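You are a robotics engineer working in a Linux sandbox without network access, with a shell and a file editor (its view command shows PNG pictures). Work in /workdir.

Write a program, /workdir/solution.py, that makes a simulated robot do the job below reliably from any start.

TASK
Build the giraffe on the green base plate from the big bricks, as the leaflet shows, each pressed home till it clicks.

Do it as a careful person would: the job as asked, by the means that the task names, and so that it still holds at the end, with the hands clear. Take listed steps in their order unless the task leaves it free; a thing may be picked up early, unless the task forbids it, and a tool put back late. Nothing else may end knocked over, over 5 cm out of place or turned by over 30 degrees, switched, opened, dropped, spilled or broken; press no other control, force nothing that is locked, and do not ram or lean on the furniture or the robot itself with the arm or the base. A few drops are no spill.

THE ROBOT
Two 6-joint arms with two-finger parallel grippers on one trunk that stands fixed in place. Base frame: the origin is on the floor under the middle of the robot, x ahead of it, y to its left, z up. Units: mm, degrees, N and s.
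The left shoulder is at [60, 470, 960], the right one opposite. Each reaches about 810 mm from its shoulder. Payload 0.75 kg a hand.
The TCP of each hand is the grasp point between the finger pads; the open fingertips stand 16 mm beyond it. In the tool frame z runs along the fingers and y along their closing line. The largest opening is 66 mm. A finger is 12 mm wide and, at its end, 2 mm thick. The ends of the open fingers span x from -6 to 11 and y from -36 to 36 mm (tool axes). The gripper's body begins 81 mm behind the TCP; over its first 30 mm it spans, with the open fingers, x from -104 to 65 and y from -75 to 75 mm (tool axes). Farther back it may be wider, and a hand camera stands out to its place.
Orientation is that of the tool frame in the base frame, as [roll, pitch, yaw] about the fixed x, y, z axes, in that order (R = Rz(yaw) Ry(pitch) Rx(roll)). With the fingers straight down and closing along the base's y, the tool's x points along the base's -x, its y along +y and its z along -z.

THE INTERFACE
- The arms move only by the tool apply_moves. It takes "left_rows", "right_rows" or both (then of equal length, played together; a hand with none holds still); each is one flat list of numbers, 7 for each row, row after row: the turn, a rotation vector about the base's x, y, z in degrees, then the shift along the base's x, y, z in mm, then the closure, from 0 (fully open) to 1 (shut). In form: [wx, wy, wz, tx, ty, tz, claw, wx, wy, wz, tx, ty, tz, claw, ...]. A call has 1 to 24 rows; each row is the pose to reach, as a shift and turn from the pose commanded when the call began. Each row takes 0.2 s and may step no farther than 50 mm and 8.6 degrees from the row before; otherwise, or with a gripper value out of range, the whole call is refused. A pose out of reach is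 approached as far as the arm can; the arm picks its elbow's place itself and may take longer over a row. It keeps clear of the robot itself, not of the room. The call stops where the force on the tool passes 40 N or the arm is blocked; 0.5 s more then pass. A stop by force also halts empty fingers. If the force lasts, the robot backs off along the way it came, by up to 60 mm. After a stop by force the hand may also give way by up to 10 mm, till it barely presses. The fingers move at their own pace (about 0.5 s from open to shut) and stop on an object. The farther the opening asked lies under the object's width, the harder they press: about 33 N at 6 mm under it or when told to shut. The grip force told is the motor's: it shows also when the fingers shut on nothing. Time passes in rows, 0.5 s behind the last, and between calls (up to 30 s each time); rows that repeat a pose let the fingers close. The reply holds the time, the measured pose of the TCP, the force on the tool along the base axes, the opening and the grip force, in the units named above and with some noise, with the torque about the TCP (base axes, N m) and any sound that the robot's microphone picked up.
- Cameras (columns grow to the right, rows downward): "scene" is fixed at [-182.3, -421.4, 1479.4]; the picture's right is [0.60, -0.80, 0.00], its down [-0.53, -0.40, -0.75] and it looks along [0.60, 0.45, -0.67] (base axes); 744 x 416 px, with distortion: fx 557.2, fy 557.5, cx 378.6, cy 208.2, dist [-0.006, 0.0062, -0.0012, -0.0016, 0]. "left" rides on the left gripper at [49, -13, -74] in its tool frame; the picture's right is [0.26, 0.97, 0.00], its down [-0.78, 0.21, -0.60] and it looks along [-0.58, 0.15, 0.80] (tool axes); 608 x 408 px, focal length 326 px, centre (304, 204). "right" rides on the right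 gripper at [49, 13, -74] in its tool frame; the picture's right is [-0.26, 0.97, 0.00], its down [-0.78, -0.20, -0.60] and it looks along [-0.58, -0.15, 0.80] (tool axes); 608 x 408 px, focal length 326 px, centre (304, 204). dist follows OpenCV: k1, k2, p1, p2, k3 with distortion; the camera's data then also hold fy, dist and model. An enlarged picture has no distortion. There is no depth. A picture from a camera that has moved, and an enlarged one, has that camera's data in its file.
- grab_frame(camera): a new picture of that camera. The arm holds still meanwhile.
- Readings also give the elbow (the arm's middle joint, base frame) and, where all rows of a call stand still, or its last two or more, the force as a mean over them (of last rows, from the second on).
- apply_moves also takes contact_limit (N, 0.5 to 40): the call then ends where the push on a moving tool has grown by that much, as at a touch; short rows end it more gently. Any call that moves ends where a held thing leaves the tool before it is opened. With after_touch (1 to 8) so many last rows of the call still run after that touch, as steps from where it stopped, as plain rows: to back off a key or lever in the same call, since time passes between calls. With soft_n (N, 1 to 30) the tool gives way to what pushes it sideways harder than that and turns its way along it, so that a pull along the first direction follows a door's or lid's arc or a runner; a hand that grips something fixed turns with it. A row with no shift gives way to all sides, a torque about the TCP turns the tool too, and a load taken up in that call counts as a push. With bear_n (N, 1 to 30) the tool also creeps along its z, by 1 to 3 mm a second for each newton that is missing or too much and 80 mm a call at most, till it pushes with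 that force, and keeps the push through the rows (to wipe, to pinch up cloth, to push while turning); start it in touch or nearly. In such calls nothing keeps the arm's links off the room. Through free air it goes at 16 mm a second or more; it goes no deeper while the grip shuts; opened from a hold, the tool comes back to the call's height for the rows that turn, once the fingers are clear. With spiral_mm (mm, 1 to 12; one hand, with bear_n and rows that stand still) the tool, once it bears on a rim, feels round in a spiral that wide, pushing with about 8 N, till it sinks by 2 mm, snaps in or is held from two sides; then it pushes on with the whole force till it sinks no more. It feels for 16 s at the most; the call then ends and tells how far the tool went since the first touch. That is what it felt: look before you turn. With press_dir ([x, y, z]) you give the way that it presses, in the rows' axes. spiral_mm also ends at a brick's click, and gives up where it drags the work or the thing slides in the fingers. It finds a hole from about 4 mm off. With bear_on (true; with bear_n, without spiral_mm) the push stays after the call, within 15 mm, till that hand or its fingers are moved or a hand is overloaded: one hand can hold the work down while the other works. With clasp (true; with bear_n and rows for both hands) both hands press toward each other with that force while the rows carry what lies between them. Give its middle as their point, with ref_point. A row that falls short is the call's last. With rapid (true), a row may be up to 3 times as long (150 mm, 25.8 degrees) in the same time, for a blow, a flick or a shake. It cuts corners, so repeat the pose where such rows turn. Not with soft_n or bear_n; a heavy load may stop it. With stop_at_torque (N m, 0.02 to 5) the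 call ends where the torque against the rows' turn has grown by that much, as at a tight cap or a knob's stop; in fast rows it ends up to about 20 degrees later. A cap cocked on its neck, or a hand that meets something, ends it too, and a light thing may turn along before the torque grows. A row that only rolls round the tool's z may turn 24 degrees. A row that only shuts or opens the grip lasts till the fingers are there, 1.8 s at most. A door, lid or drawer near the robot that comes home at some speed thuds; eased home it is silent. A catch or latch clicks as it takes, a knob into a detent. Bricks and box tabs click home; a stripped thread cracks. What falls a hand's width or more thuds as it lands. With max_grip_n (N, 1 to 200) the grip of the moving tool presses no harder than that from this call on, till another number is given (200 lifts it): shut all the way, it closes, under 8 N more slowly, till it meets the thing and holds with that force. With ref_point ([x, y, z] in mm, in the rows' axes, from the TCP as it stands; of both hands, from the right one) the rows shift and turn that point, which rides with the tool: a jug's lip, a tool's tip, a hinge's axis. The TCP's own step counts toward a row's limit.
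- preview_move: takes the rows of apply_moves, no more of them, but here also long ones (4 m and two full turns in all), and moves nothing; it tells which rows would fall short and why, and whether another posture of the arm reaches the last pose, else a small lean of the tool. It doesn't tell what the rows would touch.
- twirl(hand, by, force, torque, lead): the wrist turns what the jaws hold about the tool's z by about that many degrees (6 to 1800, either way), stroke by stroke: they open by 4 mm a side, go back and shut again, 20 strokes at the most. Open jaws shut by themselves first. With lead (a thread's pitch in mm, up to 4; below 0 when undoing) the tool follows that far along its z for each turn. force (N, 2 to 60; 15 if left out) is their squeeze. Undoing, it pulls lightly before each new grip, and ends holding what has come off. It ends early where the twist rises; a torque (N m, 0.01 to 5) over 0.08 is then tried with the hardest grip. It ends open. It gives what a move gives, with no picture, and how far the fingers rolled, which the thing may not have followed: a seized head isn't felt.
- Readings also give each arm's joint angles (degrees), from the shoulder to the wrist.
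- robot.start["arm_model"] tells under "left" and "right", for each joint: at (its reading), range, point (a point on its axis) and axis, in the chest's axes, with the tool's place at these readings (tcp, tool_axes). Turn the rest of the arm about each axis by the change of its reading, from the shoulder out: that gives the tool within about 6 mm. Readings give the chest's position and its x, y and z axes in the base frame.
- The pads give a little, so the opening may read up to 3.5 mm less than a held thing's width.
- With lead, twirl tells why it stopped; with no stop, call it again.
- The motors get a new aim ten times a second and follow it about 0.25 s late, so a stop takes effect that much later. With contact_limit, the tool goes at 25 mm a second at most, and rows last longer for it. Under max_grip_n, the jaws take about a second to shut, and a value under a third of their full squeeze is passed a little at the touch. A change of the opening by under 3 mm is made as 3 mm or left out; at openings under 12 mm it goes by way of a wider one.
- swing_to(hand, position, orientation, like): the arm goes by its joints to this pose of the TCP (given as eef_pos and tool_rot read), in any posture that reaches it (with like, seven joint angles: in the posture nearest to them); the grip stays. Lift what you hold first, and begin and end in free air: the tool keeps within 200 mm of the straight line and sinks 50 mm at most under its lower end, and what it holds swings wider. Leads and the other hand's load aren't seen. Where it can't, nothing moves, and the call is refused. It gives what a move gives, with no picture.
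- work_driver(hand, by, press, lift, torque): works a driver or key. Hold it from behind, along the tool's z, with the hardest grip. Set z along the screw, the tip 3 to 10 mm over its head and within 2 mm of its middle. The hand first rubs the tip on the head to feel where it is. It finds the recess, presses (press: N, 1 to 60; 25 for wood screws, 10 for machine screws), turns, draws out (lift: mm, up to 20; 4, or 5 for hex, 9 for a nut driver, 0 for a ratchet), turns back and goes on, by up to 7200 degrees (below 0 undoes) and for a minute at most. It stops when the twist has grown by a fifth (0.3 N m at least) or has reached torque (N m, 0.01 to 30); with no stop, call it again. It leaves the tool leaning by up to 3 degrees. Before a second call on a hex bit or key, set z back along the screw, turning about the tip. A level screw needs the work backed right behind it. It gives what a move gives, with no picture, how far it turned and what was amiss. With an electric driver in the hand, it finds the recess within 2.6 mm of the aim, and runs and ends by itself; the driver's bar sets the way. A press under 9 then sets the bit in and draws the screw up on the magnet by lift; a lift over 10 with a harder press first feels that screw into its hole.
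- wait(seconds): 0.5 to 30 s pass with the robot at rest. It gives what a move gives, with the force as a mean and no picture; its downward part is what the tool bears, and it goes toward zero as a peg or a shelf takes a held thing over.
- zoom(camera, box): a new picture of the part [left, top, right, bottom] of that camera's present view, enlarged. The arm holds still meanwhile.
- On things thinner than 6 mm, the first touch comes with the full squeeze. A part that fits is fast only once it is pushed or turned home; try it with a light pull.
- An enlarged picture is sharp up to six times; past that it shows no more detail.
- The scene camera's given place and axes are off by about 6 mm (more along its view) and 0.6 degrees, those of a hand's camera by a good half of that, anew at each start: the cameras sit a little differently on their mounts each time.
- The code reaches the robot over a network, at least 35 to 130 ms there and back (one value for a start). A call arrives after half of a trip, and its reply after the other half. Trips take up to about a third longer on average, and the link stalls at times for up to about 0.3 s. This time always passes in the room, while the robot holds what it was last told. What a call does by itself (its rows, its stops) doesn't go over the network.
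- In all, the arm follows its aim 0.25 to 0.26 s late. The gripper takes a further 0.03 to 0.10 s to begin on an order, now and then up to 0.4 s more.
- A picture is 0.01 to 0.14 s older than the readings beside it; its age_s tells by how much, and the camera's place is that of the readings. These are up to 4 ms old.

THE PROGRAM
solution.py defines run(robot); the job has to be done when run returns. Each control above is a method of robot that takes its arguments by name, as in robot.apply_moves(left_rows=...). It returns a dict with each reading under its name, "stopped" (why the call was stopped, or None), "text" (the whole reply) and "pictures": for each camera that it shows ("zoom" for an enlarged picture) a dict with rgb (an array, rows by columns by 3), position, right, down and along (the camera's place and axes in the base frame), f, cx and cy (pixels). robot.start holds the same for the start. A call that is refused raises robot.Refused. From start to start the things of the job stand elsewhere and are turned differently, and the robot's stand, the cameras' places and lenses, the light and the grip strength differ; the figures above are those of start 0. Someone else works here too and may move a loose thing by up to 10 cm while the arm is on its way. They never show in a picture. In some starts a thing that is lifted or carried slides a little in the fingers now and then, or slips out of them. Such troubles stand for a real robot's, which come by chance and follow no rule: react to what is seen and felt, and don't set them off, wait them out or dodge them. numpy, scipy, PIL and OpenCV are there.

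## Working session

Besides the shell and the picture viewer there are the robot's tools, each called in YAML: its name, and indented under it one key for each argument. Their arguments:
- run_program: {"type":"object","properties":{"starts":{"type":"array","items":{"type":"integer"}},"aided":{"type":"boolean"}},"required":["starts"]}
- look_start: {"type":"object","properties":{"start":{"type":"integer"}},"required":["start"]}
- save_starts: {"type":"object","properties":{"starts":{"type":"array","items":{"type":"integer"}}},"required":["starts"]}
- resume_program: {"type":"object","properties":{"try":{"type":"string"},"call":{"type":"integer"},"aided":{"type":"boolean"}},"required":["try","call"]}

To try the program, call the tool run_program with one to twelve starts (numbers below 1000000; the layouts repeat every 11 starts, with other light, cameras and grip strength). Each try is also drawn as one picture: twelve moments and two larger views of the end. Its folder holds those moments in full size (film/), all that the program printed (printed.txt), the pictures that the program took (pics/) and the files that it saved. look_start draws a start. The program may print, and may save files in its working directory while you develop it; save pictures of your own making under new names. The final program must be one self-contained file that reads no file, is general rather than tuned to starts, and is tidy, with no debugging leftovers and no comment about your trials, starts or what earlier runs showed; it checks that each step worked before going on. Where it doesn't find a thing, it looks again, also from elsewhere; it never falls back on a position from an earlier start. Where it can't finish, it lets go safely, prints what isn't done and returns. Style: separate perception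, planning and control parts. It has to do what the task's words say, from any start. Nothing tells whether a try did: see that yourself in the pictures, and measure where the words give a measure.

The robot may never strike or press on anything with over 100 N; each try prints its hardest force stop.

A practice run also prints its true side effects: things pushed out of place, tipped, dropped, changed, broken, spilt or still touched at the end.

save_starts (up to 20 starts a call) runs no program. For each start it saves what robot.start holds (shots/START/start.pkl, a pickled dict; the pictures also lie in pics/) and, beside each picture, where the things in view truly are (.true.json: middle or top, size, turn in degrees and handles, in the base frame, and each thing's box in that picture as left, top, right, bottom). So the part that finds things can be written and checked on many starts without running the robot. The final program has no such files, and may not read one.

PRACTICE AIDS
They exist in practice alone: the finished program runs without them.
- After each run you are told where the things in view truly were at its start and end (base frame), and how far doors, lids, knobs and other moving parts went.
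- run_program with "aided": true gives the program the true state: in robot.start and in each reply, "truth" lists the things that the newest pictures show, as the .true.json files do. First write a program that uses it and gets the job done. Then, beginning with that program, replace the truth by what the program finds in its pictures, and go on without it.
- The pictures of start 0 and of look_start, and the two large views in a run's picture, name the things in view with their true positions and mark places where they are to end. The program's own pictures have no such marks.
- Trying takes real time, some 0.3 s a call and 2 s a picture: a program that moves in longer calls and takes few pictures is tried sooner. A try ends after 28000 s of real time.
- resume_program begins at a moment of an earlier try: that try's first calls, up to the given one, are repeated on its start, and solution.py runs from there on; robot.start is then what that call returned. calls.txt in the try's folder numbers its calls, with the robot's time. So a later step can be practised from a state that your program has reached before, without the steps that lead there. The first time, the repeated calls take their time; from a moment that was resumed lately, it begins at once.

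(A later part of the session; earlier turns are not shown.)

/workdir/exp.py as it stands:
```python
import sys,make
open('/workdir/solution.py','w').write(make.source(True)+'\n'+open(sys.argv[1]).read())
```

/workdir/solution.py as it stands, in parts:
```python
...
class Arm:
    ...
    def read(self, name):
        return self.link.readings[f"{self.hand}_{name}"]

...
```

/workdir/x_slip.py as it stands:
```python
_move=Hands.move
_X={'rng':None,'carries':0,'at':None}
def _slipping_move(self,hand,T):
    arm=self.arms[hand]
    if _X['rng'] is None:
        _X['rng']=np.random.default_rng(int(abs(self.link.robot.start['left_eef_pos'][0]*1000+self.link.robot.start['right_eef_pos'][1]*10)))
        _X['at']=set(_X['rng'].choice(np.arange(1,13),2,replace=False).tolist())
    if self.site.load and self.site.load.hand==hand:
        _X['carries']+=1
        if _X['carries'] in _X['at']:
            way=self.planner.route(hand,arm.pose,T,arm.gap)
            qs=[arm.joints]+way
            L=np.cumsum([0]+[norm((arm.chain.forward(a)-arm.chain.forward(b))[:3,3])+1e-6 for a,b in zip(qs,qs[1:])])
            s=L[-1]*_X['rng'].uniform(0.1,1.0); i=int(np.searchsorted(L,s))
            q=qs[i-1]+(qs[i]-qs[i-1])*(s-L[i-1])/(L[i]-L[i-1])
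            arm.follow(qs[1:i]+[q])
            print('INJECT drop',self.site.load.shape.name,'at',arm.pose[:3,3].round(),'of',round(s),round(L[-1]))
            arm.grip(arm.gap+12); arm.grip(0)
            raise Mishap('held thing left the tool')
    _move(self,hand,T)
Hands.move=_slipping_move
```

```bash
cd /workdir && sed -n 362,400p runs/024_start38/out.txt | grep -v route | cut -c1-150; echo ...; sed -n 812,1000p runs/024_start38/out.txt | grep -v "route\|offset\|   at\|in hand\|push" | cut -c1-150 | head -75
```

```text
[295] PRINT Step 5: held thing left the tool.
[298] SEARCH ['yellow 2x2 brick'] right [426.24 -16.04 862.1 ]
[302]   offset? 4 [0.77 0.78 0.79] 0.0
[302]   tracked brown 2x2 plate True 0.84 0.8 [439.08 173.01  20.84] err [4.08 1.01] -0.2
[303]   offset? 4 [0.79 0.82 0.83] 0.0
[303]   tracked orange 2x2 brick True 0.87 0.7 [ 447.43 -160.57   -8.36] err [3.43 0.43] -0.4
[304]   tracked green base plate False 0.65 0.7 [442.4  -40.18 -44.05] err [4.4  0.82] -0.1
[305] examine green [444. -41.] [('se plate', 0.65, 0.83)]
[305]   offset? 37 [-0.2  -0.07 -0.02] 0.0
[306] examine yellow [428. -17.] [('x2 brick', 0.2, -inf), ('x6 brick', 0.16, -inf), ('x3 brick', 0.16, -inf)]
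[307] examine yellow [ 364. -193.] [('x3 brick', 0.87, 1.14), ('x2 brick', 0.79, 1.01), ('x6 brick', 0.41, -inf)]
[307]   offset? 6 [0.79 0.8  0.81] 0.0
[307]   entered yellow 2x3 brick 0.2 [ 363.36 -199.18   77.77] err [ 3.36 -0.18] -0.2 
[308] examine yellow [471. -65.] [('x3 brick', 0.69, -1.92), ('x2 brick', 0.9, -2.24)]
[309] examine fallen yellow 2x2 brick [459. -24. 736.] 16 1.08
[309] SEARCH ['yellow 2x2 brick'] right [346.24 -16.04 862.1 ]
[312]   offset? 4 [0.74 0.75 0.76] 1.33
[312]   tracked orange 2x2 brick True 0.8 0.8 [359.82   7.29  36.19] err [4.82 0.29] -0.8
[313]   tracked green base plate False 0.66 0.8 [442.51 -40.19 -44.09] err [4.51 0.81] -0.1
[314]   offset? 1 [0.78] 0.0
[314]   tracked brown 2x2 plate True 0.86 0.5 [439.5  172.98  20.64] err [4.5  0.98] -0.4
[315]   offset? 6 [0.81 0.83 0.84] 0.0
[315]   tracked yellow 2x3 brick True 0.88 0.6 [ 363.58 -198.94   77.69] err [3.58 0.06] -0.3
[316] examine green [446. -42.] [('se plate', 0.66, 0.85)]
[316]   offset? 37 [-0.16 -0.07 -0.05] 0.0
[317] examine yellow [447. -39.] [('x6 brick', 0.11, -inf), ('x3 brick', 0.29, -inf)]
[318] examine fallen yellow 2x2 brick [475. -23. 736.] 16 1.08
[318] SEARCH ['yellow 2x2 brick'] right [506.24 -16.04 862.1 ]
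[321]   tracked green base plate False 0.66 0.6 [442.6  -40.11 -44.09] err [4.6  0.89] -0.1
[322]   offset? 2 [0.77 0.8 ] 0.0
[322]   tracked orange sloped brick True 0.86 0.7 [ 504.88 -173.75   82.78] err [2.88 0.25] -0.2
[323]   offset? 4 [0.83 0.84 0.84] 0.0
[323]   tracked orange 2x2 brick True 0.89 0.4 [ 447.25 -160.25   -8.38] err [3.25 0.75] -0.4
[324] examine yellow [472. -65.] [('x2 brick', 0.9, -2.78), ('x3 brick', 0.6, -inf)]
[325] examine fallen yellow 2x2 brick [460. -25. 736.] 16 1.08
...
[628]   tracked yellow 2x6 brick True 0.82 0.5 [ 378.81 -106.87  118.75] err [ 5.81 -1.87] -0.3
[632]   grasp miss [-0.4  -0.74 -0.7  -0.12  0.23  0.02]
[633]   gap 30.4 33.1
[635] SEAT yellow 2x6 brick right 180.0
[637]   base 0.78 s 2.3 [451.   -35.95 -47.25]
[637]   off [ 4.74 13.14 22.27  0.4  -2.9   3.26]
[638] PRINT Step 5: something lies on the part's place.
[641] SET DOWN yellow 2x6 brick [ 356.17 -116.12    0.  ] 0 lean 3
[645]   down miss [-0.65 -0.4   0.1  -0.23  0.2  -0.18]
[651]   tracked green base plate False 0.3 2.3 [451.   -35.95 -47.25] err [-10.   -15.95] 1.8
[652] examine green [466. -23.] [('se plate', 0.72, 0.92)]
[652]   entered green base plate 0.8 [466.56 -22.13 -49.5 ] err [ 5.56 -2.13] -0.5 
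[652] examine yellow [446.   2.] [('x2 brick', 0.77, -2.42), ('x6 brick', 0.5, -inf), ('x3 brick', 0.57, -inf)]
[653] examine yellow [490. -46.] [('x2 brick', 0.84, -4.71), ('x3 brick', 0.55, -inf)]
[656]   tracked green base plate True 0.73 0.5 [466.87 -21.84 -49.52] err [ 5.87 -1.84] -0.5
[656] RAKE green base plate right [452.22 -55.53 752.57] [-16.13 -17.77  -0.  ] lean 24
[659]   rake at [ 2.98  1.18  1.26  0.31 -0.51 -0.01] [-4.2, -5.1, 7.9]
[660]   raked [-15.51 -15.84   0.28   0.24  -0.11   0.1 ] [4.7, 3.7, -1.1]
[666]   tracked green base plate True 0.73 0.3 [454.56 -35.34 -51.02] err [ 6.56 -1.34] -0.0
[669]   tracked green base plate True 0.73 0.3 [454.71 -35.23 -51.  ] err [ 6.71 -1.23] 0.0
[669] RAKE green base plate right [439.21 -68.55 752.57] [-5.38 -5.92 -0.  ] lean 24
[672]   rake at [ 0.29  1.66  1.41  0.51 -0.05 -0.27] [-2.7, -0.4, 5.7]
[673]   raked [-4.45 -6.17  0.01 -0.01 -0.53  0.33] [3.2, 5.0, -1.6]
[679]   tracked green base plate True 0.72 0.2 [451.68 -40.99 -50.92] err [ 6.68 -1.99] 0.1
[679] PICK yellow 2x6 brick right [ 355.43 -116.61] cost 0 lean 0 
[681]   tracked yellow 2x6 brick True 0.81 0.3 [ 355.97 -115.83   19.77] err [ 5.97 -1.83] -0.2
[683]   grasp miss [ 0.35  0.21 -0.31 -0.21 -0.25  0.09]
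[684]   gap 30.4 32.5
[686] SEAT yellow 2x6 brick right 0.0
[688]   base 0.73 s 0.2 [451.7  -41.41 -50.72]
[688]   off [ 0.   -1.66 22.87 -0.26  0.15 -0.05]
[694]    landed [-0.02  0.42 -1.37 -0.38 -0.04 -0.02] [-1.7, -4.5, 6.5]
[695]   base 0.71 s 0.1 [451.81 -41.02 -50.65]
[695]   off [-0.07 -0.07  3.3  -0.15 -0.33 -0.09]
[695]   CAUGHT after 1
[700]    !! None ['heard: click']
[705]   base 0.72 s 0.6 [453.71 -38.66 -51.13]
[705]   inspect 0.79 [-0.3  -0.01  0.12] 0.27
[705] BUILT yellow 2x6 brick 1
[707]   tracked green base plate False 0.69 0.6 [453.71 -38.66 -51.13] err [ 6.71 -1.66] -0.1
[708] examine green [454. -38.] [('se plate', 0.71, 0.89)]
[708]   entered green base plate 0.3 [453.85 -37.92 -51.12] err [ 6.85 -0.92] -0.1 
[708] examine yellow [455. -38.] [('x6 brick', 0.26, -inf), ('x3 brick', 0.26, -inf)]
[708] RAKE green base plate right [438.28 -71.21 752.64] [-5.38 -5.92 -0.  ] lean 24
[711]   rake at [ 0.55  1.98  1.47  0.28 -0.15 -0.04] [-4.8, -4.1, 7.7]
[712]   raked [-3.03 -3.88  0.19 -0.11 -0.15  0.12] [4.2, 4.1, -0.6]
[717]   tracked green base plate False 0.68 0.3 [450.82 -41.8  -51.12] err [ 4.82 -2.8 ] -0.1
[718] examine green [452. -40.] [('se plate', 0.71, 0.9)]
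[718]   entered green base plate 0.2 [452.17 -40.24 -51.  ] err [ 6.17 -1.24] -0.0 
[718] examine yellow [453. -40.] [('x6 brick', 0.28, -inf), ('x3 brick', 0.24, -inf)]
[718] PICK orange sloped brick right [ 506.29 -174.96] cost 0 lean 0 
[720]   tracked orange 2x2 brick True 0.8 0.5 [ 448.59 -161.54   -8.46] err [ 4.59 -0.54] -0.5
[720]   tracked orange sloped brick True 0.77 0.3 [ 506.59 -174.84   82.9 ] err [ 4.59 -0.84] -0.1
[722]   grasp miss [ 0.27 -0.69 -0.22 -0.07 -0.14 -0.06]
[723]   gap 30.4 33.4
[725] SEAT orange sloped brick right 0.0
[728]   base 0.73 s 0.3 [451.39 -39.78 -50.85]
[728]   off [-2.78 -0.63 24.24 -0.11  2.13  0.11]
[731]    landed [-1.48 -0.42 -0.84 -0.14  0.77 -0.22] [-6.0, -7.6, 3.9]
[732]   base 0.74 s 0.3 [451.05 -40.55 -50.7 ]
[732]   off [-1.   -0.03  3.79  0.76  0.68  0.52]
[734]   base 0.74 s 0.1 [451.07 -40.63 -50.75]
[734]   off [-1.03 -0.04  3.87  0.75  0.41  0.58]
[739]    landed [-0.06 -0.5  -1.48 -0.44  0.16  0.15] [-5.8, -5.6, 4.3]
[740]   base 0.77 s 0.2 [450.81 -41.32 -50.86]
[740]   off [-0.1   0.29  2.88 -0.29  0.18  0.4 ]
[740]   CAUGHT after 2
[745]    !! None ['heard: click']
[750]   base 0.73 s 0.2 [451.53 -41.38 -50.93]
[750]   inspect 0.71 [-0.15  0.08  0.23] 0.51
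[750] BUILT orange sloped brick 1
[750] PICK orange 2x2 brick right [360.63   7.02] cost 0 lean 0 
[752]   tracked orange 2x2 brick True 0.76 0.5 [360.84   6.68  36.54] err [ 5.84 -0.32] -0.5
[754]   tracked orange 2x2 brick True 0.78 0.4 [361.05   6.71  36.4 ] err [ 6.05 -0.29] -0.6
[756]   grasp miss [ 0.51 -0.58 -1.42 -0.13  0.23  0.12]
```

```bash
cd /workdir && python exp.py x_slip.py && python -c "import ast;ast.parse(open('/workdir/solution.py').read())"
```

```text
(no output)
```

run_program:
  starts: [36,39,40,44,45,46,49,52,53]
  aided: true

```text
start 36: the program ran to its end; ended at 923 s after 685 calls; force stops 0; side effects: none; picture: runs/025_start36/film.png
truly, at the start (base frame, mm): green base plate middle [423.0, 33.0, 735.0], turned 77.0 degrees; brown two-by-two brick middle [466.0, 295.0, 742.0], turned -69.0 degrees; brown two-by-two brick middle [317.0, -20.0, 742.0], turned -89.0 degrees; yellow two-by-two brick middle [557.0, -89.0, 742.0], turned 98.0 degrees; yellow two-by-two brick middle [548.0, 129.0, 742.0], turned -88.0 degrees; yellow two-by-six brick middle [536.0, 244.0, 742.0], turned 79.0 degrees; orange two-by-two sloped brick middle [324.0, -85.0, 742.0], turned -90.0 degrees; orange two-by-two brick middle [399.0, 150.0, 742.0], turned -110.0 degrees; yellow two-by-two brick middle [585.0, -147.0, 742.0], turned 119.0 degrees; orange two-by-two brick middle [484.0, -185.0, 742.0], turned 111.0 degrees; yellow two-by-three brick middle [551.0, 42.0, 742.0], turned -82.0 degrees; brown two-by-two building plate middle [474.0, 213.0, 735.0], turned 120.0 degrees; electric cross screwdriver middle [418.0, 389.0, 889.0], turned 0.0 degrees; way bar (green end pushed in: it drives in; red: o middle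 [418.0, 384.0, 838.0], slid to 5.0 (shut -5.0, open 5.0); cross screwdriver middle [501.0, 390.0, 831.0], turned 0.0 degrees; electric cross screwdriver shaft middle [418.0, 390.0, 785.0], turned to -0.0 degrees (shut 0.0, open 360.0)
truly, at the end (base frame, mm): green base plate middle [405.0, 53.0, 735.0], turned 77.0 degrees; brown two-by-two brick middle [398.0, 21.0, 748.0], turned -13.0 degrees; brown two-by-two brick middle [412.0, 84.0, 748.0], turned -103.0 degrees; yellow two-by-two brick middle [412.0, 84.0, 767.0], turned -103.0 degrees; yellow two-by-two brick middle [398.0, 21.0, 767.0], turned -103.0 degrees; yellow two-by-six brick middle [405.0, 53.0, 787.0], turned 77.0 degrees; orange two-by-two sloped brick middle [398.0, 21.0, 806.0], turned -103.0 degrees; orange two-by-two brick middle [412.0, 84.0, 806.0], turned 77.0 degrees; yellow two-by-two brick middle [412.0, 84.0, 825.0], turned 167.0 degrees; orange two-by-two brick middle [412.0, 84.0, 844.0], turned -13.0 degrees; yellow two-by-three brick middle [414.0, 92.0, 863.0], turned -103.0 degrees; brown two-by-two building plate middle [412.0, 84.0, 876.0], turned -13.0 degrees; electric cross screwdriver middle [418.0, 389.0, 889.0], turned 0.0 degrees; way bar (green end pushed in: it drives in; red: o middle [418.0, 384.0, 838.0], slid to 5.0 (shut -5.0, open 5.0); cross screwdriver middle [501.0, 390.0, 831.0], turned 0.0 degrees; electric cross screwdriver shaft middle [418.0, 390.0, 785.0], turned to -0.0 degrees (shut 0.0, open 360.0)
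truly, parts that move: way bar (green end pushed in: it drives in; red: o slides from -5 (shut) to 5 (open) mm: 5 at the start, 5 to 5 on the way, 5 at the end; electric cross screwdriver shaft turns from 0 (shut) to 360 (open) degrees: -0 at the start, -0 to -0 on the way, -0 at the end
Step 1: the base plate is not where it was.
INJECT drop yellow 2x2 brick at [493. 113. 796.] of 17 150
Step 3: held thing left the tool.
INJECT drop yellow 2x2 brick at [359.  12. 839.] of 95 223
Step 4: held thing left the tool.
The giraffe is built.

start 39: the program ran to its end; ended at 987 s after 625 calls; force stops 0; side effects: none; picture: runs/025_start39/film.png
truly, at the start (base frame, mm): green base plate middle [402.0, 198.0, 735.0], turned -175.0 degrees; brown two-by-two brick middle [319.0, 311.0, 742.0], turned -81.0 degrees; brown two-by-two brick middle [526.0, 53.0, 742.0], turned -84.0 degrees; yellow two-by-two brick middle [452.0, 108.0, 742.0], turned 83.0 degrees; yellow two-by-two brick middle [584.0, 195.0, 742.0], turned -89.0 degrees; yellow two-by-six brick middle [513.0, 249.0, 742.0], turned 82.0 degrees; orange two-by-two sloped brick middle [444.0, 20.0, 742.0], turned -126.0 degrees; orange two-by-two brick middle [291.0, 216.0, 742.0], turned -84.0 degrees; yellow two-by-two brick middle [389.0, -86.0, 742.0], turned 117.0 degrees; orange two-by-two brick middle [539.0, -33.0, 742.0], turned 73.0 degrees; yellow two-by-three brick middle [368.0, 112.0, 742.0], turned -2.0 degrees; brown two-by-two building plate middle [506.0, 359.0, 735.0], turned 98.0 degrees; electric cross screwdriver middle [418.0, 489.0, 889.0], turned 0.0 degrees; way bar (green end pushed in: it drives in; red: o middle [418.0, 484.0, 838.0], slid to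 5.0 (shut -5.0, open 5.0); cross screwdriver middle [501.0, 490.0, 831.0], turned 0.0 degrees; electric cross screwdriver shaft middle [417.0, 490.0, 785.0], turned to -0.0 degrees (shut 0.0, open 360.0)
truly, at the end (base frame, mm): green base plate middle [395.0, 201.0, 735.0], turned -175.0 degrees; brown two-by-two brick middle [363.0, 199.0, 748.0], turned 95.0 degrees; brown two-by-two brick middle [427.0, 204.0, 748.0], turned -85.0 degrees; yellow two-by-two brick middle [427.0, 204.0, 767.0], turned 95.0 degrees; yellow two-by-two brick middle [363.0, 199.0, 767.0], turned -85.0 degrees; yellow two-by-six brick middle [395.0, 201.0, 786.0], turned 5.0 degrees; orange two-by-two sloped brick middle [528.0, 182.0, 736.0], turned 113.0 degrees; orange two-by-two brick middle [291.0, 216.0, 742.0], turned -84.0 degrees; yellow two-by-two brick middle [389.0, -86.0, 742.0], turned 117.0 degrees; orange two-by-two brick middle [539.0, -33.0, 742.0], turned 73.0 degrees; yellow two-by-three brick middle [368.0, 112.0, 742.0], turned -2.0 degrees; brown two-by-two building plate middle [506.0, 359.0, 735.0], turned 98.0 degrees; electric cross screwdriver middle [418.0, 489.0, 889.0], turned 0.0 degrees; cross screwdriver middle [501.0, 490.0, 831.0], turned 0.0 degrees; tool block middle [460.0, 490.0, 765.0], turned 0.0 degrees
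truly, parts that move: way bar (green end pushed in: it drives in; red: o slides from -5 (shut) to 5 (open) mm: 5 at the start, 5 to 5 on the way, 5 at the end; electric cross screwdriver shaft turns from 0 (shut) to 360 (open) degrees: -0 at the start, -0 to -0 on the way, -0 at the end
INJECT drop brown 2x2 brick at [527.  50. 813.] of 20 198
Step 2: held thing left the tool.
INJECT drop orange sloped brick at [442.  24. 795.] of 18 40
Step 6: held thing left the tool.
Not finished: the orange sloped brick could not be put on. Still to be put on: orange sloped brick, orange 2x2 brick, yellow 2x2 brick, orange 2x2 brick, yellow 2x3 brick, brown 2x2 plate.

start 40: the program ran to its end; ended at 774 s after 547 calls; force stops 0; side effects: none; picture: runs/025_start40/film.png
truly, at the start (base frame, mm): green base plate middle [459.0, 70.0, 735.0], turned 60.0 degrees; brown two-by-two brick middle [461.0, 321.0, 742.0], turned -91.0 degrees; brown two-by-two brick middle [357.0, -83.0, 742.0], turned -88.0 degrees; yellow two-by-two brick middle [541.0, -52.0, 742.0], turned 89.0 degrees; yellow two-by-two brick middle [481.0, 222.0, 742.0], turned -110.0 degrees; yellow two-by-six brick middle [548.0, 250.0, 742.0], turned 88.0 degrees; orange two-by-two sloped brick middle [430.0, -62.0, 742.0], turned -120.0 degrees; orange two-by-two brick middle [303.0, 206.0, 742.0], turned -102.0 degrees; yellow two-by-two brick middle [536.0, -114.0, 742.0], turned 77.0 degrees; orange two-by-two brick middle [351.0, 6.0, 742.0], turned 108.0 degrees; yellow two-by-three brick middle [308.0, 130.0, 742.0], turned -28.0 degrees; brown two-by-two building plate middle [343.0, 310.0, 735.0], turned 83.0 degrees; electric cross screwdriver middle [418.0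, 439.0, 889.0], turned 0.0 degrees; way bar (green end pushed in: it drives in; red: o middle [418.0, 434.0, 838.0], slid to 5.0 (shut -5.0, open 5.0); cross screwdriver middle [501.0, 440.0, 831.0], turned 0.0 degrees; electric cross screwdriver shaft middle [418.0, 440.0, 785.0], turned to -0.0 degrees (shut 0.0, open 360.0)
truly, at the end (base frame, mm): green base plate middle [456.0, 73.0, 735.0], turned 59.0 degrees; brown two-by-two brick middle [440.0, 45.0, 748.0], turned 149.0 degrees; brown two-by-two brick middle [473.0, 100.0, 748.0], turned 149.0 degrees; yellow two-by-two brick middle [473.0, 100.0, 767.0], turned 149.0 degrees; yellow two-by-two brick middle [440.0, 45.0, 767.0], turned 149.0 degrees; yellow two-by-six brick middle [456.0, 73.0, 786.0], turned 59.0 degrees; orange two-by-two sloped brick middle [440.0, 45.0, 806.0], turned -121.0 degrees; orange two-by-two brick middle [473.0, 100.0, 806.0], turned 149.0 degrees; yellow two-by-two brick middle [473.0, 100.0, 825.0], turned 149.0 degrees; orange two-by-two brick middle [473.0, 100.0, 844.0], turned 59.0 degrees; yellow two-by-three brick middle [477.0, 107.0, 863.0], turned 59.0 degrees; brown two-by-two building plate middle [473.0, 100.0, 876.0], turned 59.0 degrees; electric cross screwdriver middle [418.0, 439.0, 889.0], turned 0.0 degrees; way bar (green end pushed in: it drives in; red: o middle [418.0, 434.0, 838.0], slid to 5.0 (shut -5.0, open 5.0); cross screwdriver middle [501.0, 440.0, 831.0], turned 0.0 degrees; electric cross screwdriver shaft middle [418.0, 440.0, 785.0], turned to -0.0 degrees (shut 0.0, open 360.0)
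truly, parts that move: way bar (green end pushed in: it drives in; red: o slides from -5 (shut) to 5 (open) mm: 5 at the start, 5 to 5 on the way, 5 at the end; electric cross screwdriver shaft turns from 0 (shut) to 360 (open) degrees: -0 at the start, -0 to -0 on the way, -0 at the end
INJECT drop brown 2x2 brick at [465.  86. 784.] of 228 279
Step 1: held thing left the tool.
INJECT drop yellow 2x2 brick at [471. 103. 803.] of 200 203
Step 4: held thing left the tool.
The giraffe is built.

start 44: the program ran to its end; ended at 659 s after 487 calls; force stops 0; side effects: none; picture: runs/025_start44/film.png
truly, at the start (base frame, mm): green base plate middle [291.0, 4.0, 735.0], turned 171.0 degrees; brown two-by-two brick middle [409.0, 267.0, 742.0], turned -54.0 degrees; brown two-by-two brick middle [429.0, -48.0, 742.0], turned -115.0 degrees; yellow two-by-two brick middle [512.0, -45.0, 742.0], turned 98.0 degrees; yellow two-by-two brick middle [293.0, 111.0, 742.0], turned -122.0 degrees; yellow two-by-six brick middle [506.0, 256.0, 742.0], turned 76.0 degrees; orange two-by-two sloped brick middle [286.0, -103.0, 742.0], turned -68.0 degrees; orange two-by-two brick middle [411.0, 152.0, 742.0], turned -65.0 degrees; yellow two-by-two brick middle [491.0, -198.0, 742.0], turned 54.0 degrees; orange two-by-two brick middle [312.0, -170.0, 742.0], turned 69.0 degrees; yellow two-by-three brick middle [419.0, 31.0, 742.0], turned -167.0 degrees; brown two-by-two building plate middle [253.0, 265.0, 735.0], turned 81.0 degrees; electric cross screwdriver middle [368.0, 389.0, 889.0], turned 0.0 degrees; way bar (green end pushed in: it drives in; red: o middle [368.0, 384.0, 838.0], slid to 5.0 (shut -5.0, open 5.0); cross screwdriver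 middle [451.0, 390.0, 831.0], turned 0.0 degrees; electric cross screwdriver shaft middle [368.0, 390.0, 785.0], turned to -0.0 degrees (shut 0.0, open 360.0)
truly, at the end (base frame, mm): green base plate middle [289.0, 7.0, 735.0], turned 171.0 degrees; brown two-by-two brick middle [257.0, 12.0, 748.0], turned 171.0 degrees; brown two-by-two brick middle [320.0, 2.0, 748.0], turned -9.0 degrees; yellow two-by-two brick middle [320.0, 2.0, 825.0], turned 171.0 degrees; yellow two-by-two brick middle [257.0, 12.0, 767.0], turned 171.0 degrees; yellow two-by-six brick middle [288.0, 7.0, 787.0], turned 171.0 degrees; orange two-by-two sloped brick middle [257.0, 12.0, 806.0], turned 171.0 degrees; orange two-by-two brick middle [320.0, 2.0, 806.0], turned -99.0 degrees; yellow two-by-two brick middle [320.0, 2.0, 767.0], turned -9.0 degrees; orange two-by-two brick middle [320.0, 2.0, 844.0], turned 81.0 degrees; yellow two-by-three brick middle [328.0, 1.0, 863.0], turned -9.0 degrees; brown two-by-two building plate middle [320.0, 2.0, 876.0], turned 171.0 degrees; electric cross screwdriver middle [368.0, 389.0, 889.0], turned 0.0 degrees; cross screwdriver middle [451.0, 390.0, 831.0], turned 0.0 degrees; tool block middle [410.0, 390.0, 765.0], turned 0.0 degrees; flower badge middle [260.0, 485.0, 736.0], turned -90.0 degrees
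truly, parts that move: way bar (green end pushed in: it drives in; red: o slides from -5 (shut) to 5 (open) mm: 5 at the start, 5 to 5 on the way, 5 at the end; electric cross screwdriver shaft turns from 0 (shut) to 360 (open) degrees: -0 at the start, -0 to -0 on the way, -0 at the end
INJECT drop brown 2x2 brick at [379. -19. 786.] of 59 121
Step 2: held thing left the tool.
INJECT drop yellow 2x3 brick at [384.  94. 819.] of 83 231
Step 10: held thing left the tool.
The giraffe is built.

start 45: the program ran to its end; ended at 770 s after 563 calls; force stops 0; side effects: none; picture: runs/025_start45/film.png
truly, at the start (base frame, mm): green base plate middle [294.0, 68.0, 735.0], turned 32.0 degrees; brown two-by-two brick middle [479.0, 140.0, 742.0], turned -58.0 degrees; brown two-by-two brick middle [344.0, -156.0, 742.0], turned -91.0 degrees; yellow two-by-two brick middle [463.0, -109.0, 742.0], turned 77.0 degrees; yellow two-by-two brick middle [402.0, 213.0, 742.0], turned -99.0 degrees; yellow two-by-six brick middle [461.0, 239.0, 742.0], turned 84.0 degrees; orange two-by-two sloped brick middle [440.0, 8.0, 742.0], turned -69.0 degrees; orange two-by-two brick middle [413.0, 138.0, 742.0], turned -101.0 degrees; yellow two-by-two brick middle [494.0, -204.0, 742.0], turned 111.0 degrees; orange two-by-two brick middle [525.0, -120.0, 742.0], turned 76.0 degrees; yellow two-by-three brick middle [525.0, -38.0, 742.0], turned 108.0 degrees; brown two-by-two building plate middle [398.0, 277.0, 735.0], turned 55.0 degrees; electric cross screwdriver middle [368.0, 389.0, 889.0], turned 0.0 degrees; way bar (green end pushed in: it drives in; red: o middle [368.0, 384.0, 838.0], slid to 5.0 (shut -5.0, open 5.0); cross screwdriver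 middle [451.0, 390.0, 831.0], turned 0.0 degrees; electric cross screwdriver shaft middle [368.0, 390.0, 785.0], turned to -0.0 degrees (shut 0.0, open 360.0)
truly, at the end (base frame, mm): green base plate middle [291.0, 71.0, 735.0], turned 32.0 degrees; brown two-by-two brick middle [264.0, 55.0, 748.0], turned 122.0 degrees; brown two-by-two brick middle [318.0, 88.0, 748.0], turned -148.0 degrees; yellow two-by-two brick middle [318.0, 88.0, 768.0], turned 32.0 degrees; yellow two-by-two brick middle [264.0, 54.0, 768.0], turned -148.0 degrees; yellow two-by-six brick middle [291.0, 71.0, 787.0], turned -148.0 degrees; orange two-by-two sloped brick middle [264.0, 54.0, 806.0], turned -148.0 degrees; orange two-by-two brick middle [319.0, 87.0, 806.0], turned -58.0 degrees; yellow two-by-two brick middle [319.0, 87.0, 825.0], turned 32.0 degrees; orange two-by-two brick middle [319.0, 87.0, 844.0], turned 32.0 degrees; yellow two-by-three brick middle [326.0, 91.0, 864.0], turned 32.0 degrees; brown two-by-two building plate middle [320.0, 86.0, 876.0], turned 122.0 degrees; electric cross screwdriver middle [368.0, 389.0, 889.0], turned 0.0 degrees; cross screwdriver middle [451.0, 390.0, 831.0], turned 0.0 degrees; tool block middle [410.0, 390.0, 765.0], turned 0.0 degrees; pivot pin middle [445.0, 485.0, 754.0], turned -90.0 degrees
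truly, parts that move: way bar (green end pushed in: it drives in; red: o slides from -5 (shut) to 5 (open) mm: 5 at the start, 5 to 5 on the way, 5 at the end; electric cross screwdriver shaft turns from 0 (shut) to 360 (open) degrees: -0 at the start, -0 to -0 on the way, -0 at the end
INJECT drop yellow 2x2 brick at [449. -86. 796.] of 28 148
Step 4: held thing left the tool.
INJECT drop yellow 2x2 brick at [371. -40. 796.] of 79 122
Step 4: held thing left the tool.
The giraffe is built.

start 46: the program ran to its end; ended at 934 s after 648 calls; force stops 0; side effects: none; picture: runs/025_start46/film.png
truly, at the start (base frame, mm): green base plate middle [406.0, 101.0, 735.0], turned 126.0 degrees; brown two-by-two brick middle [453.0, 344.0, 742.0], turned -89.0 degrees; brown two-by-two brick middle [387.0, -23.0, 742.0], turned -51.0 degrees; yellow two-by-two brick middle [556.0, -47.0, 742.0], turned 111.0 degrees; yellow two-by-two brick middle [563.0, 134.0, 742.0], turned -88.0 degrees; yellow two-by-six brick middle [547.0, 280.0, 742.0], turned 118.0 degrees; orange two-by-two sloped brick middle [408.0, -85.0, 742.0], turned -82.0 degrees; orange two-by-two brick middle [366.0, 246.0, 742.0], turned -70.0 degrees; yellow two-by-two brick middle [572.0, -114.0, 742.0], turned 66.0 degrees; orange two-by-two brick middle [424.0, -138.0, 742.0], turned 75.0 degrees; yellow two-by-three brick middle [533.0, 17.0, 742.0], turned 45.0 degrees; brown two-by-two building plate middle [459.0, 242.0, 735.0], turned 119.0 degrees; electric cross screwdriver middle [418.0, 439.0, 889.0], turned 0.0 degrees; way bar (green end pushed in: it drives in; red: o middle [418.0, 434.0, 838.0], slid to 5.0 (shut -5.0, open 5.0); cross screwdriver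 middle [501.0, 440.0, 831.0], turned 0.0 degrees; electric cross screwdriver shaft middle [418.0, 440.0, 785.0], turned to -0.0 degrees (shut 0.0, open 360.0)
truly, at the end (base frame, mm): green base plate middle [397.0, 116.0, 735.0], turned 125.0 degrees; yellow two-by-six brick middle [397.0, 116.0, 787.0], turned 125.0 degrees; orange two-by-two sloped brick middle [416.0, 90.0, 806.0], turned -55.0 degrees; orange two-by-two brick middle [379.0, 142.0, 806.0], turned -145.0 degrees; yellow two-by-two brick middle [379.0, 142.0, 825.0], turned 35.0 degrees; orange two-by-two brick middle [379.0, 142.0, 844.0], turned -55.0 degrees; yellow two-by-three brick middle [374.0, 149.0, 863.0], turned 125.0 degrees; brown two-by-two building plate middle [379.0, 142.0, 876.0], turned 35.0 degrees; electric cross screwdriver middle [418.0, 439.0, 889.0], turned 0.0 degrees; way bar (green end pushed in: it drives in; red: o middle [418.0, 434.0, 838.0], slid to 5.0 (shut -5.0, open 5.0); cross screwdriver middle [501.0, 440.0, 831.0], turned 0.0 degrees; electric cross screwdriver shaft middle [418.0, 440.0, 785.0], turned to -0.0 degrees (shut 0.0, open 360.0); tool block middle [460.0, 440.0, 765.0], turned 0.0 degrees; flower badge middle [310.0, 535.0, 736.0], turned -90.0 degrees; door handle middle [475.0, 605.0, 748.0], turned -90.0 degrees
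truly, parts that move: way bar (green end pushed in: it drives in; red: o slides from -5 (shut) to 5 (open) mm: 5 at the start, 5 to 5 on the way, 5 at the end; electric cross screwdriver shaft turns from 0 (shut) to 360 (open) degrees: -0 at the start, -0 to -0 on the way, -0 at the end
Step 1: the base plate is not where it was.
INJECT drop brown 2x2 brick at [456. 315. 793.] of 27 220
Step 2: held thing left the tool.
INJECT drop yellow 2x2 brick at [492. 122. 801.] of 55 128
Step 3: held thing left the tool.
The giraffe is built.

start 49: the program ran to its end; ended at 978 s after 624 calls; force stops 0; side effects: none; picture: runs/025_start49/film.png
truly, at the start (base frame, mm): green base plate middle [520.0, -41.0, 735.0], turned -43.0 degrees; brown two-by-two brick middle [531.0, 232.0, 742.0], turned -52.0 degrees; brown two-by-two brick middle [385.0, -59.0, 742.0], turned -57.0 degrees; yellow two-by-two brick middle [560.0, -156.0, 742.0], turned 98.0 degrees; yellow two-by-two brick middle [498.0, 97.0, 742.0], turned -59.0 degrees; yellow two-by-six brick middle [576.0, 128.0, 742.0], turned 96.0 degrees; orange two-by-two sloped brick middle [502.0, -174.0, 742.0], turned -97.0 degrees; orange two-by-two brick middle [355.0, 7.0, 742.0], turned -53.0 degrees; yellow two-by-two brick middle [559.0, -248.0, 742.0], turned 87.0 degrees; orange two-by-two brick middle [444.0, -161.0, 742.0], turned 82.0 degrees; yellow two-by-three brick middle [360.0, -199.0, 742.0], turned 78.0 degrees; brown two-by-two building plate middle [435.0, 172.0, 735.0], turned 111.0 degrees; electric cross screwdriver middle [468.0, 339.0, 889.0], turned 0.0 degrees; way bar (green end pushed in: it drives in; red: o middle [468.0, 334.0, 838.0], slid to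 5.0 (shut -5.0, open 5.0); electric cross screwdriver shaft middle [468.0, 340.0, 785.0], turned to -0.0 degrees (shut 0.0, open 360.0); cross screwdriver middle [551.0, 340.0, 831.0], turned 0.0 degrees
truly, at the end (base frame, mm): green base plate middle [445.0, -43.0, 735.0], turned -45.0 degrees; brown two-by-two brick middle [467.0, -65.0, 748.0], turned -135.0 degrees; brown two-by-two brick middle [422.0, -20.0, 748.0], turned -45.0 degrees; yellow two-by-two brick middle [467.0, -65.0, 767.0], turned -135.0 degrees; yellow two-by-two brick middle [467.0, -65.0, 825.0], turned -45.0 degrees; yellow two-by-six brick middle [445.0, -43.0, 787.0], turned 135.0 degrees; orange two-by-two sloped brick middle [422.0, -20.0, 806.0], turned 135.0 degrees; orange two-by-two brick middle [467.0, -66.0, 806.0], turned -45.0 degrees; yellow two-by-two brick middle [422.0, -20.0, 767.0], turned 45.0 degrees; orange two-by-two brick middle [467.0, -65.0, 844.0], turned 45.0 degrees; yellow two-by-three brick middle [473.0, -71.0, 863.0], turned -45.0 degrees; brown two-by-two building plate middle [467.0, -65.0, 876.0], turned 135.0 degrees; electric cross screwdriver middle [468.0, 339.0, 889.0], turned 0.0 degrees; cross screwdriver middle [551.0, 340.0, 831.0], turned 0.0 degrees; tool block middle [510.0, 340.0, 765.0], turned 0.0 degrees; fittings block middle [520.0, 435.0, 742.0], turned -90.0 degrees
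truly, parts that move: way bar (green end pushed in: it drives in; red: o slides from -5 (shut) to 5 (open) mm: 5 at the start, 5 to 5 on the way, 5 at the end; electric cross screwdriver shaft turns from 0 (shut) to 360 (open) degrees: -0 at the start, -0 to -0 on the way, -0 at the end
INJECT drop yellow 2x2 brick at [ 533. -189.  797.] of 49 188
Step 4: held thing left the tool.
INJECT drop yellow 2x2 brick at [ 493. -248.  785.] of 14 25
Step 4: held thing left the tool.
The giraffe is built.

start 52: the program ran to its end; ended at 1166 s after 693 calls; force stops 0; side effects: none; picture: runs/025_start52/film.png
truly, at the start (base frame, mm): green base plate middle [450.0, 157.0, 735.0], turned -30.0 degrees; brown two-by-two brick middle [453.0, 394.0, 742.0], turned -88.0 degrees; brown two-by-two brick middle [371.0, 46.0, 742.0], turned -101.0 degrees; yellow two-by-two brick middle [622.0, 70.0, 742.0], turned 70.0 degrees; yellow two-by-two brick middle [452.0, 287.0, 742.0], turned -90.0 degrees; yellow two-by-six brick middle [538.0, 341.0, 742.0], turned 56.0 degrees; orange two-by-two sloped brick middle [579.0, 126.0, 742.0], turned -96.0 degrees; orange two-by-two brick middle [332.0, 268.0, 742.0], turned -66.0 degrees; yellow two-by-two brick middle [522.0, -58.0, 742.0], turned 72.0 degrees; orange two-by-two brick middle [458.0, -99.0, 742.0], turned 81.0 degrees; yellow two-by-three brick middle [641.0, -46.0, 742.0], turned 162.0 degrees; brown two-by-two building plate middle [376.0, 397.0, 735.0], turned 105.0 degrees; electric cross screwdriver middle [418.0, 489.0, 889.0], turned 0.0 degrees; way bar (green end pushed in: it drives in; red: o middle [418.0, 484.0, 838.0], slid to 5.0 (shut -5.0, open 5.0); cross screwdriver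 middle [501.0, 490.0, 831.0], turned 0.0 degrees; electric cross screwdriver shaft middle [418.0, 490.0, 785.0], turned to -0.0 degrees (shut 0.0, open 360.0)
truly, at the end (base frame, mm): green base plate middle [445.0, 160.0, 735.0], turned -29.0 degrees; brown two-by-two brick middle [417.0, 175.0, 748.0], turned -29.0 degrees; brown two-by-two brick middle [473.0, 144.0, 748.0], turned -119.0 degrees; yellow two-by-two brick middle [473.0, 144.0, 767.0], turned -29.0 degrees; yellow two-by-two brick middle [417.0, 175.0, 767.0], turned -119.0 degrees; yellow two-by-six brick middle [445.0, 160.0, 787.0], turned -29.0 degrees; orange two-by-two sloped brick middle [560.0, 302.0, 736.0], turned 156.0 degrees; orange two-by-two brick middle [332.0, 268.0, 742.0], turned -66.0 degrees; yellow two-by-two brick middle [522.0, -58.0, 742.0], turned 72.0 degrees; orange two-by-two brick middle [458.0, -99.0, 742.0], turned 81.0 degrees; yellow two-by-three brick middle [571.0, -24.0, 742.0], turned 162.0 degrees; brown two-by-two building plate middle [376.0, 397.0, 735.0], turned 105.0 degrees; electric cross screwdriver middle [418.0, 489.0, 889.0], turned 0.0 degrees; way bar (green end pushed in: it drives in; red: o middle [418.0, 484.0, 838.0], slid to 5.0 (shut -5.0, open 5.0); cross screwdriver middle [501.0, 490.0, 831.0], turned 0.0 degrees; electric cross screwdriver shaft middle [418.0, 490.0, 785.0], turned to -0.0 degrees (shut 0.0, open 360.0)
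truly, parts that move: way bar (green end pushed in: it drives in; red: o slides from -5 (shut) to 5 (open) mm: 5 at the start, 5 to 5 on the way, 5 at the end; electric cross screwdriver shaft turns from 0 (shut) to 360 (open) degrees: -0 at the start, -0 to -0 on the way, -0 at the end
INJECT drop yellow 2x6 brick at [503. 240. 807.] of 95 199
Step 5: held thing left the tool.
INJECT drop orange sloped brick at [466. 174. 845.] of 134 177
Step 6: held thing left the tool.
Not finished: the orange sloped brick could not be put on. Still to be put on: orange sloped brick, orange 2x2 brick, yellow 2x2 brick, orange 2x2 brick, yellow 2x3 brick, brown 2x2 plate.

start 53: the program ran to its end; ended at 1006 s after 605 calls; force stops 0; side effects: none; picture: runs/025_start53/film.png
truly, at the start (base frame, mm): green base plate middle [457.0, 28.0, 735.0], turned -111.0 degrees; brown two-by-two brick middle [443.0, 253.0, 742.0], turned -58.0 degrees; brown two-by-two brick middle [324.0, -45.0, 742.0], turned -89.0 degrees; yellow two-by-two brick middle [485.0, -102.0, 742.0], turned 69.0 degrees; yellow two-by-two brick middle [330.0, 112.0, 742.0], turned -65.0 degrees; yellow two-by-six brick middle [539.0, 185.0, 742.0], turned 119.0 degrees; orange two-by-two sloped brick middle [433.0, -96.0, 742.0], turned -90.0 degrees; orange two-by-two brick middle [255.0, 103.0, 742.0], turned -73.0 degrees; yellow two-by-two brick middle [574.0, -54.0, 742.0], turned 59.0 degrees; orange two-by-two brick middle [391.0, -158.0, 742.0], turned 117.0 degrees; yellow two-by-three brick middle [562.0, -130.0, 742.0], turned 47.0 degrees; brown two-by-two building plate middle [362.0, 193.0, 735.0], turned 117.0 degrees; electric cross screwdriver middle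 [368.0, 389.0, 889.0], turned 0.0 degrees; way bar (green end pushed in: it drives in; red: o middle [368.0, 384.0, 838.0], slid to 5.0 (shut -5.0, open 5.0); cross screwdriver middle [451.0, 390.0, 831.0], turned 0.0 degrees; electric cross screwdriver shaft middle [368.0, 390.0, 785.0], turned to -0.0 degrees (shut 0.0, open 360.0)
truly, at the end (base frame, mm): green base plate middle [431.0, 59.0, 735.0], turned -111.0 degrees; brown two-by-two brick middle [443.0, 89.0, 748.0], turned 159.0 degrees; brown two-by-two brick middle [420.0, 29.0, 748.0], turned -111.0 degrees; yellow two-by-two brick middle [443.0, 89.0, 767.0], turned -21.0 degrees; yellow two-by-two brick middle [420.0, 29.0, 767.0], turned -111.0 degrees; yellow two-by-six brick middle [431.0, 59.0, 787.0], turned 69.0 degrees; orange two-by-two sloped brick middle [333.0, 116.0, 736.0], turned -54.0 degrees; orange two-by-two brick middle [255.0, 103.0, 742.0], turned -73.0 degrees; yellow two-by-two brick middle [574.0, -54.0, 742.0], turned 59.0 degrees; orange two-by-two brick middle [391.0, -158.0, 742.0], turned 117.0 degrees; yellow two-by-three brick middle [562.0, -130.0, 742.0], turned 47.0 degrees; brown two-by-two building plate middle [362.0, 193.0, 735.0], turned 117.0 degrees; electric cross screwdriver middle [368.0, 389.0, 889.0], turned 0.0 degrees; way bar (green end pushed in: it drives in; red: o middle [368.0, 384.0, 838.0], slid to 5.0 (shut -5.0, open 5.0); cross screwdriver middle [451.0, 390.0, 831.0], turned 0.0 degrees; electric cross screwdriver shaft middle [368.0, 390.0, 785.0], turned to -0.0 degrees (shut 0.0, open 360.0)
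truly, parts that move: way bar (green end pushed in: it drives in; red: o slides from -5 (shut) to 5 (open) mm: 5 at the start, 5 to 5 on the way, 5 at the end; electric cross screwdriver shaft turns from 0 (shut) to 360 (open) degrees: -0 at the start, -0 to -0 on the way, -0 at the end
INJECT drop brown 2x2 brick at [456. 154. 786.] of 93 165
Step 2: held thing left the tool.
INJECT drop orange sloped brick at [371.  -1. 840.] of 86 146
Step 6: held thing left the tool.
Not finished: the orange sloped brick could not be put on. Still to be put on: orange sloped brick, orange 2x2 brick, yellow 2x2 brick, orange 2x2 brick, yellow 2x3 brick, brown 2x2 plate.
```

```bash
cd /workdir; for s in 39 52 53; do echo "--- $s"; awk '/INJECT drop orange sloped/{c++} c>=1' runs/025_start$s/out.txt | grep "PRINT\|PICK\|SET DOWN\|RAKE\|FALLEN\|!!\|SEARCH\|in hand\|  gap\|miss" | cut -c1-140 | head -34; done
```

```text
--- 39
[317] PRINT INJECT drop orange sloped brick at [442.  24. 795.] of 18 40
[319] PRINT Step 6: held thing left the tool.
[322] SEARCH ['orange sloped brick'] left [438.93  24.57 822.42]
[329]   entered orange sloped brick 0.4 [465.15  60.88 -81.7 ] err [2.15 4.88] -0.7 FALLEN tilt 140 z 13
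[329] PICK orange sloped brick left [465.15  60.88] cost 0 lean 40 FALLEN
[333]   grasp miss [0.05 0.48 0.03 0.2  0.11 0.21]
[334]   gap 30.5 26.9
[336]   in hand 0.91 [-9.87 -0.13  6.31] moved [-0.52 -0.11  0.12 -0.23  0.15 -0.09]
[336] SET DOWN orange sloped brick [450.4   62.18  16.22] 132 lean 8
[339]   in hand 0.94 [-9.96 -0.17  6.39] moved [-0.09 -0.04  0.07 -0.11  0.08  0.08]
[341]   down miss [ 0.1  -0.46 -0.3   0.02 -0.01  0.07]
[344] SEARCH ['orange sloped brick'] left [450.4   62.18 746.39]
[350]   entered orange sloped brick 0.4 [450.59  61.13 133.53] err [ 8.59 -7.87] 0.5 FALLEN tilt 140 z 14
[350] PICK orange sloped brick left [450.59  61.13] cost 1 lean 40 FALLEN
[354]   grasp miss [ 0.28 -1.08  1.01 -0.01 -0.25 -0.27]
[355]   gap 30.5 26.7
[357]   in hand 0.94 [-10.22   0.08   5.87] moved [-0.02 -0.01  0.32 -0.04  0.34  0.11]
[357] SET DOWN orange sloped brick [450.56  74.37  16.2 ] 132 lean 8
[359]   in hand 0.94 [-10.27   0.1    5.94] moved [-0.06  0.02  0.07 -0.   -0.11 -0.02]
[361]   down miss [ 0.63 -2.2   0.74 -0.54 -0.33  0.17]
[364] SEARCH ['orange sloped brick'] left [450.56  74.37 746.34]
[369]   entered orange sloped brick 0.3 [450.05  70.   134.29] err [ 9.05 -8.  ] 0.3 FALLEN tilt 140 z 15
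[369] PICK orange sloped brick left [450.05  70.  ] cost 0 lean 40 FALLEN
[375]   grasp miss [-0.49  0.61 -1.33  0.12  0.22 -0.06]
[376]   gap 30.5 27.0
[378]   in hand 0.94 [-11.37  -0.04   5.08] moved [-1.93 -0.04 -1.27 -0.24 -0.14  0.11]
[378] SET DOWN orange sloped brick [462.65  86.5   16.21] 132 lean 8
[380]   in hand 0.94 [-11.47  -0.09   5.26] moved [-0.11 -0.05  0.18 -0.22 -0.18  0.04]
[382]   down miss [ 0.77 -1.23 -0.15 -0.28 -0.07 -0.24]
[385] SEARCH ['orange sloped brick'] left [462.65  86.5  746.36]
[391]   entered orange sloped brick 0.3 [464.2   82.32 136.08] err [ 9.2  -7.68] 0.1 FALLEN tilt 140 z 15
[391] PICK orange sloped brick left [464.2   82.32] cost 0 lean 40 FALLEN
[395]   grasp miss [ 1.21 -0.15  1.15 -0.05 -0.17 -0.  ]
[396]   gap 30.8 26.8
--- 52
[421] PRINT INJECT drop orange sloped brick at [466. 174. 845.] of 134 177
[423] PRINT Step 6: held thing left the tool.
[426] SEARCH ['orange sloped brick'] left [463.4  175.79 872.83]
[432]   entered orange sloped brick 0.3 [546.78 280.68  90.37] err [  2.78 -16.32] -0.6 FALLEN tilt 140 z 15
[432] PICK orange sloped brick left [546.78 280.68] cost 0 lean -40 FALLEN
[437]   grasp miss [ 0.54 -0.06  0.12 -0.04  0.07  0.01]
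[438]   gap 30.5 31.7
[440]   in hand 0.95 [16.9   0.01  5.47] moved [-0.14  0.   -0.37  0.22  0.08  0.06]
[440] SET DOWN orange sloped brick [530.74 298.33  27.38] 70 lean 72
[443]   in hand 0.91 [17.   -0.02  5.48] moved [ 0.1  -0.03  0.01 -0.34 -0.14 -0.1 ]
[445]   down miss [-0.65  0.49 -0.96  0.07  0.2   0.12]
[448] SEARCH ['orange sloped brick'] left [530.74 298.33 755.16]
[454]   entered orange sloped brick 0.3 [532.96 288.73 -26.02] err [-4.04 -5.27] -1.0 FALLEN tilt 140 z 14
[454] PICK orange sloped brick left [532.96 288.73] cost 0 lean -40 FALLEN
[458]   grasp miss [-0.09  0.2  -0.84  0.02  0.06 -0.15]
[459]   gap 30.5 32.3
[461]   in hand 0.96 [17.32 -0.15  4.43] moved [-0.19 -0.13 -0.11 -0.44 -0.08 -0.05]
[461] SET DOWN orange sloped brick [542.73 286.36  27.37] 70 lean 72
[464]   in hand 0.93 [17.34 -0.12  4.47] moved [ 0.01  0.04  0.04  0.15 -0.03  0.02]
[466]   down miss [ 0.16 -2.05 -0.53  0.12 -0.19 -0.37]
[469] SEARCH ['orange sloped brick'] left [542.73 286.36 755.15]
[474]   entered orange sloped brick 0.3 [550.64 272.38 -20.73] err [-5.36 -6.62] -0.7 FALLEN tilt 140 z 15
[474] PICK orange sloped brick left [550.64 272.38] cost 14 lean -30 FALLEN
[478]   grasp miss [-0.66 -0.55 -1.2   0.15  0.37 -0.07]
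[479]   gap 30.5 31.9
[481]   in hand 0.93 [15.85 -0.09  2.04] moved [-0.09 -0.06 -0.27  0.02 -0.57  0.09]
[481] SET DOWN orange sloped brick [559.   277.72  16.73] 125 lean 24
[483]   in hand 0.94 [15.79 -0.04  2.18] moved [-0.06  0.05  0.14  0.32  0.13  0.03]
[485]   down miss [ 0.51  0.13  0.73  0.01 -0.11 -0.03]
[488] SEARCH ['orange sloped brick'] left [559.   277.72 744.51]
[492]   entered orange sloped brick 0.3 [558.18 280.27 -52.04] err [-1.82 -3.73] -1.0 FALLEN tilt 140 z 14
[492] PICK orange sloped brick left [558.18 280.27] cost 0 lean -40 FALLEN
[496]   grasp miss [ 1.53  0.73  0.71 -0.01 -0.25  0.14]
[497]   gap 30.5 31.9
--- 53
[295] PRINT INJECT drop orange sloped brick at [371.  -1. 840.] of 86 146
[297] PRINT Step 6: held thing left the tool.
[300] SEARCH ['orange sloped brick'] right [370.65  -0.62 868.58]
[309]   entered orange sloped brick 0.5 [292.7  -51.5   93.75] err [ -1.3 -10.5] -0.2 FALLEN tilt 140 z 14
[309] PICK orange sloped brick right [292.7 -51.5] cost 14 lean -40 FALLEN
[313]   grasp miss [ 0.2   0.23  0.19  0.12  0.12 -0.33]
[314]   gap 30.4 33.1
[316]   in hand 0.95 [17.62 -0.06  5.41] moved [ 0.33 -0.03 -0.22 -0.17 -0.51  0.79]
[316] SET DOWN orange sloped brick [301.06 -35.27  26.73] 70 lean 72
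[318]   in hand 0.92 [17.71 -0.05  5.28] moved [ 0.09  0.01 -0.13 -0.35 -0.01 -0.1 ]
[320]   down miss [-1.18 -0.5  -1.51 -0.16  0.08 -0.01]
[323] SEARCH ['orange sloped brick'] right [301.06 -35.27 755.12]
[331]   entered orange sloped brick 0.4 [287.5  -29.75 125.07] err [ 2.5  -8.75] -0.9 FALLEN tilt 140 z 15
[331] PICK orange sloped brick right [287.5  -29.75] cost 30 lean -40 FALLEN
[336]   grasp miss [-0.79 -1.56 -0.32 -0.44  0.26  0.09]
[337]   gap 30.4 33.1
[339]   in hand 0.94 [16.3  -0.08  5.37] moved [-0.19 -0.09 -0.13  0.29 -0.38  0.38]
[339] SET DOWN orange sloped brick [307.8   10.92  27.93] 70 lean 72
[342]   in hand 0.93 [16.35 -0.07  5.34] moved [ 0.05  0.01 -0.03 -0.31 -0.07 -0.11]
[344]   down miss [ 0.16 -0.75 -0.43 -0.06 -0.08 -0.07]
[347] SEARCH ['orange sloped brick'] left [307.8   10.92 756.13]
[356]   entered orange sloped brick 0.6 [315.49   0.33 107.1 ] err [ 1.49 -8.67] 0.1 FALLEN tilt 139 z 15
[356] PICK orange sloped brick right [315.49   0.33] cost 1 lean -40 FALLEN
[363]   grasp miss [ 0.35  0.12  0.    0.11 -0.24  0.02]
[364]   gap 30.4 33.5
[366]   in hand 0.95 [17.08 -0.12  5.24] moved [-0.07 -0.12 -0.03  0.1  -0.16 -0.05]
[366] SET DOWN orange sloped brick [308.03  22.93  27.25] 70 lean 72
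[368]   in hand 0.94 [17.14 -0.1   5.24] moved [ 0.05  0.02 -0.01 -0.16 -0.04 -0.02]
[370]   down miss [-1.48 -1.12 -2.66 -0.11  0.22  0.15]
[373] SEARCH ['orange sloped brick'] left [308.03  22.93 755.38]
[382]   entered orange sloped brick 0.5 [297.81  28.59 100.63] err [ 0.81 -8.41] -0.4 FALLEN tilt 140 z 15
[382] PICK orange sloped brick right [297.81  28.59] cost 1 lean -40 FALLEN
[389]   grasp miss [-0.24 -1.56  1.44 -0.38  0.01  0.15]
[390]   gap 30.7 33.1
```

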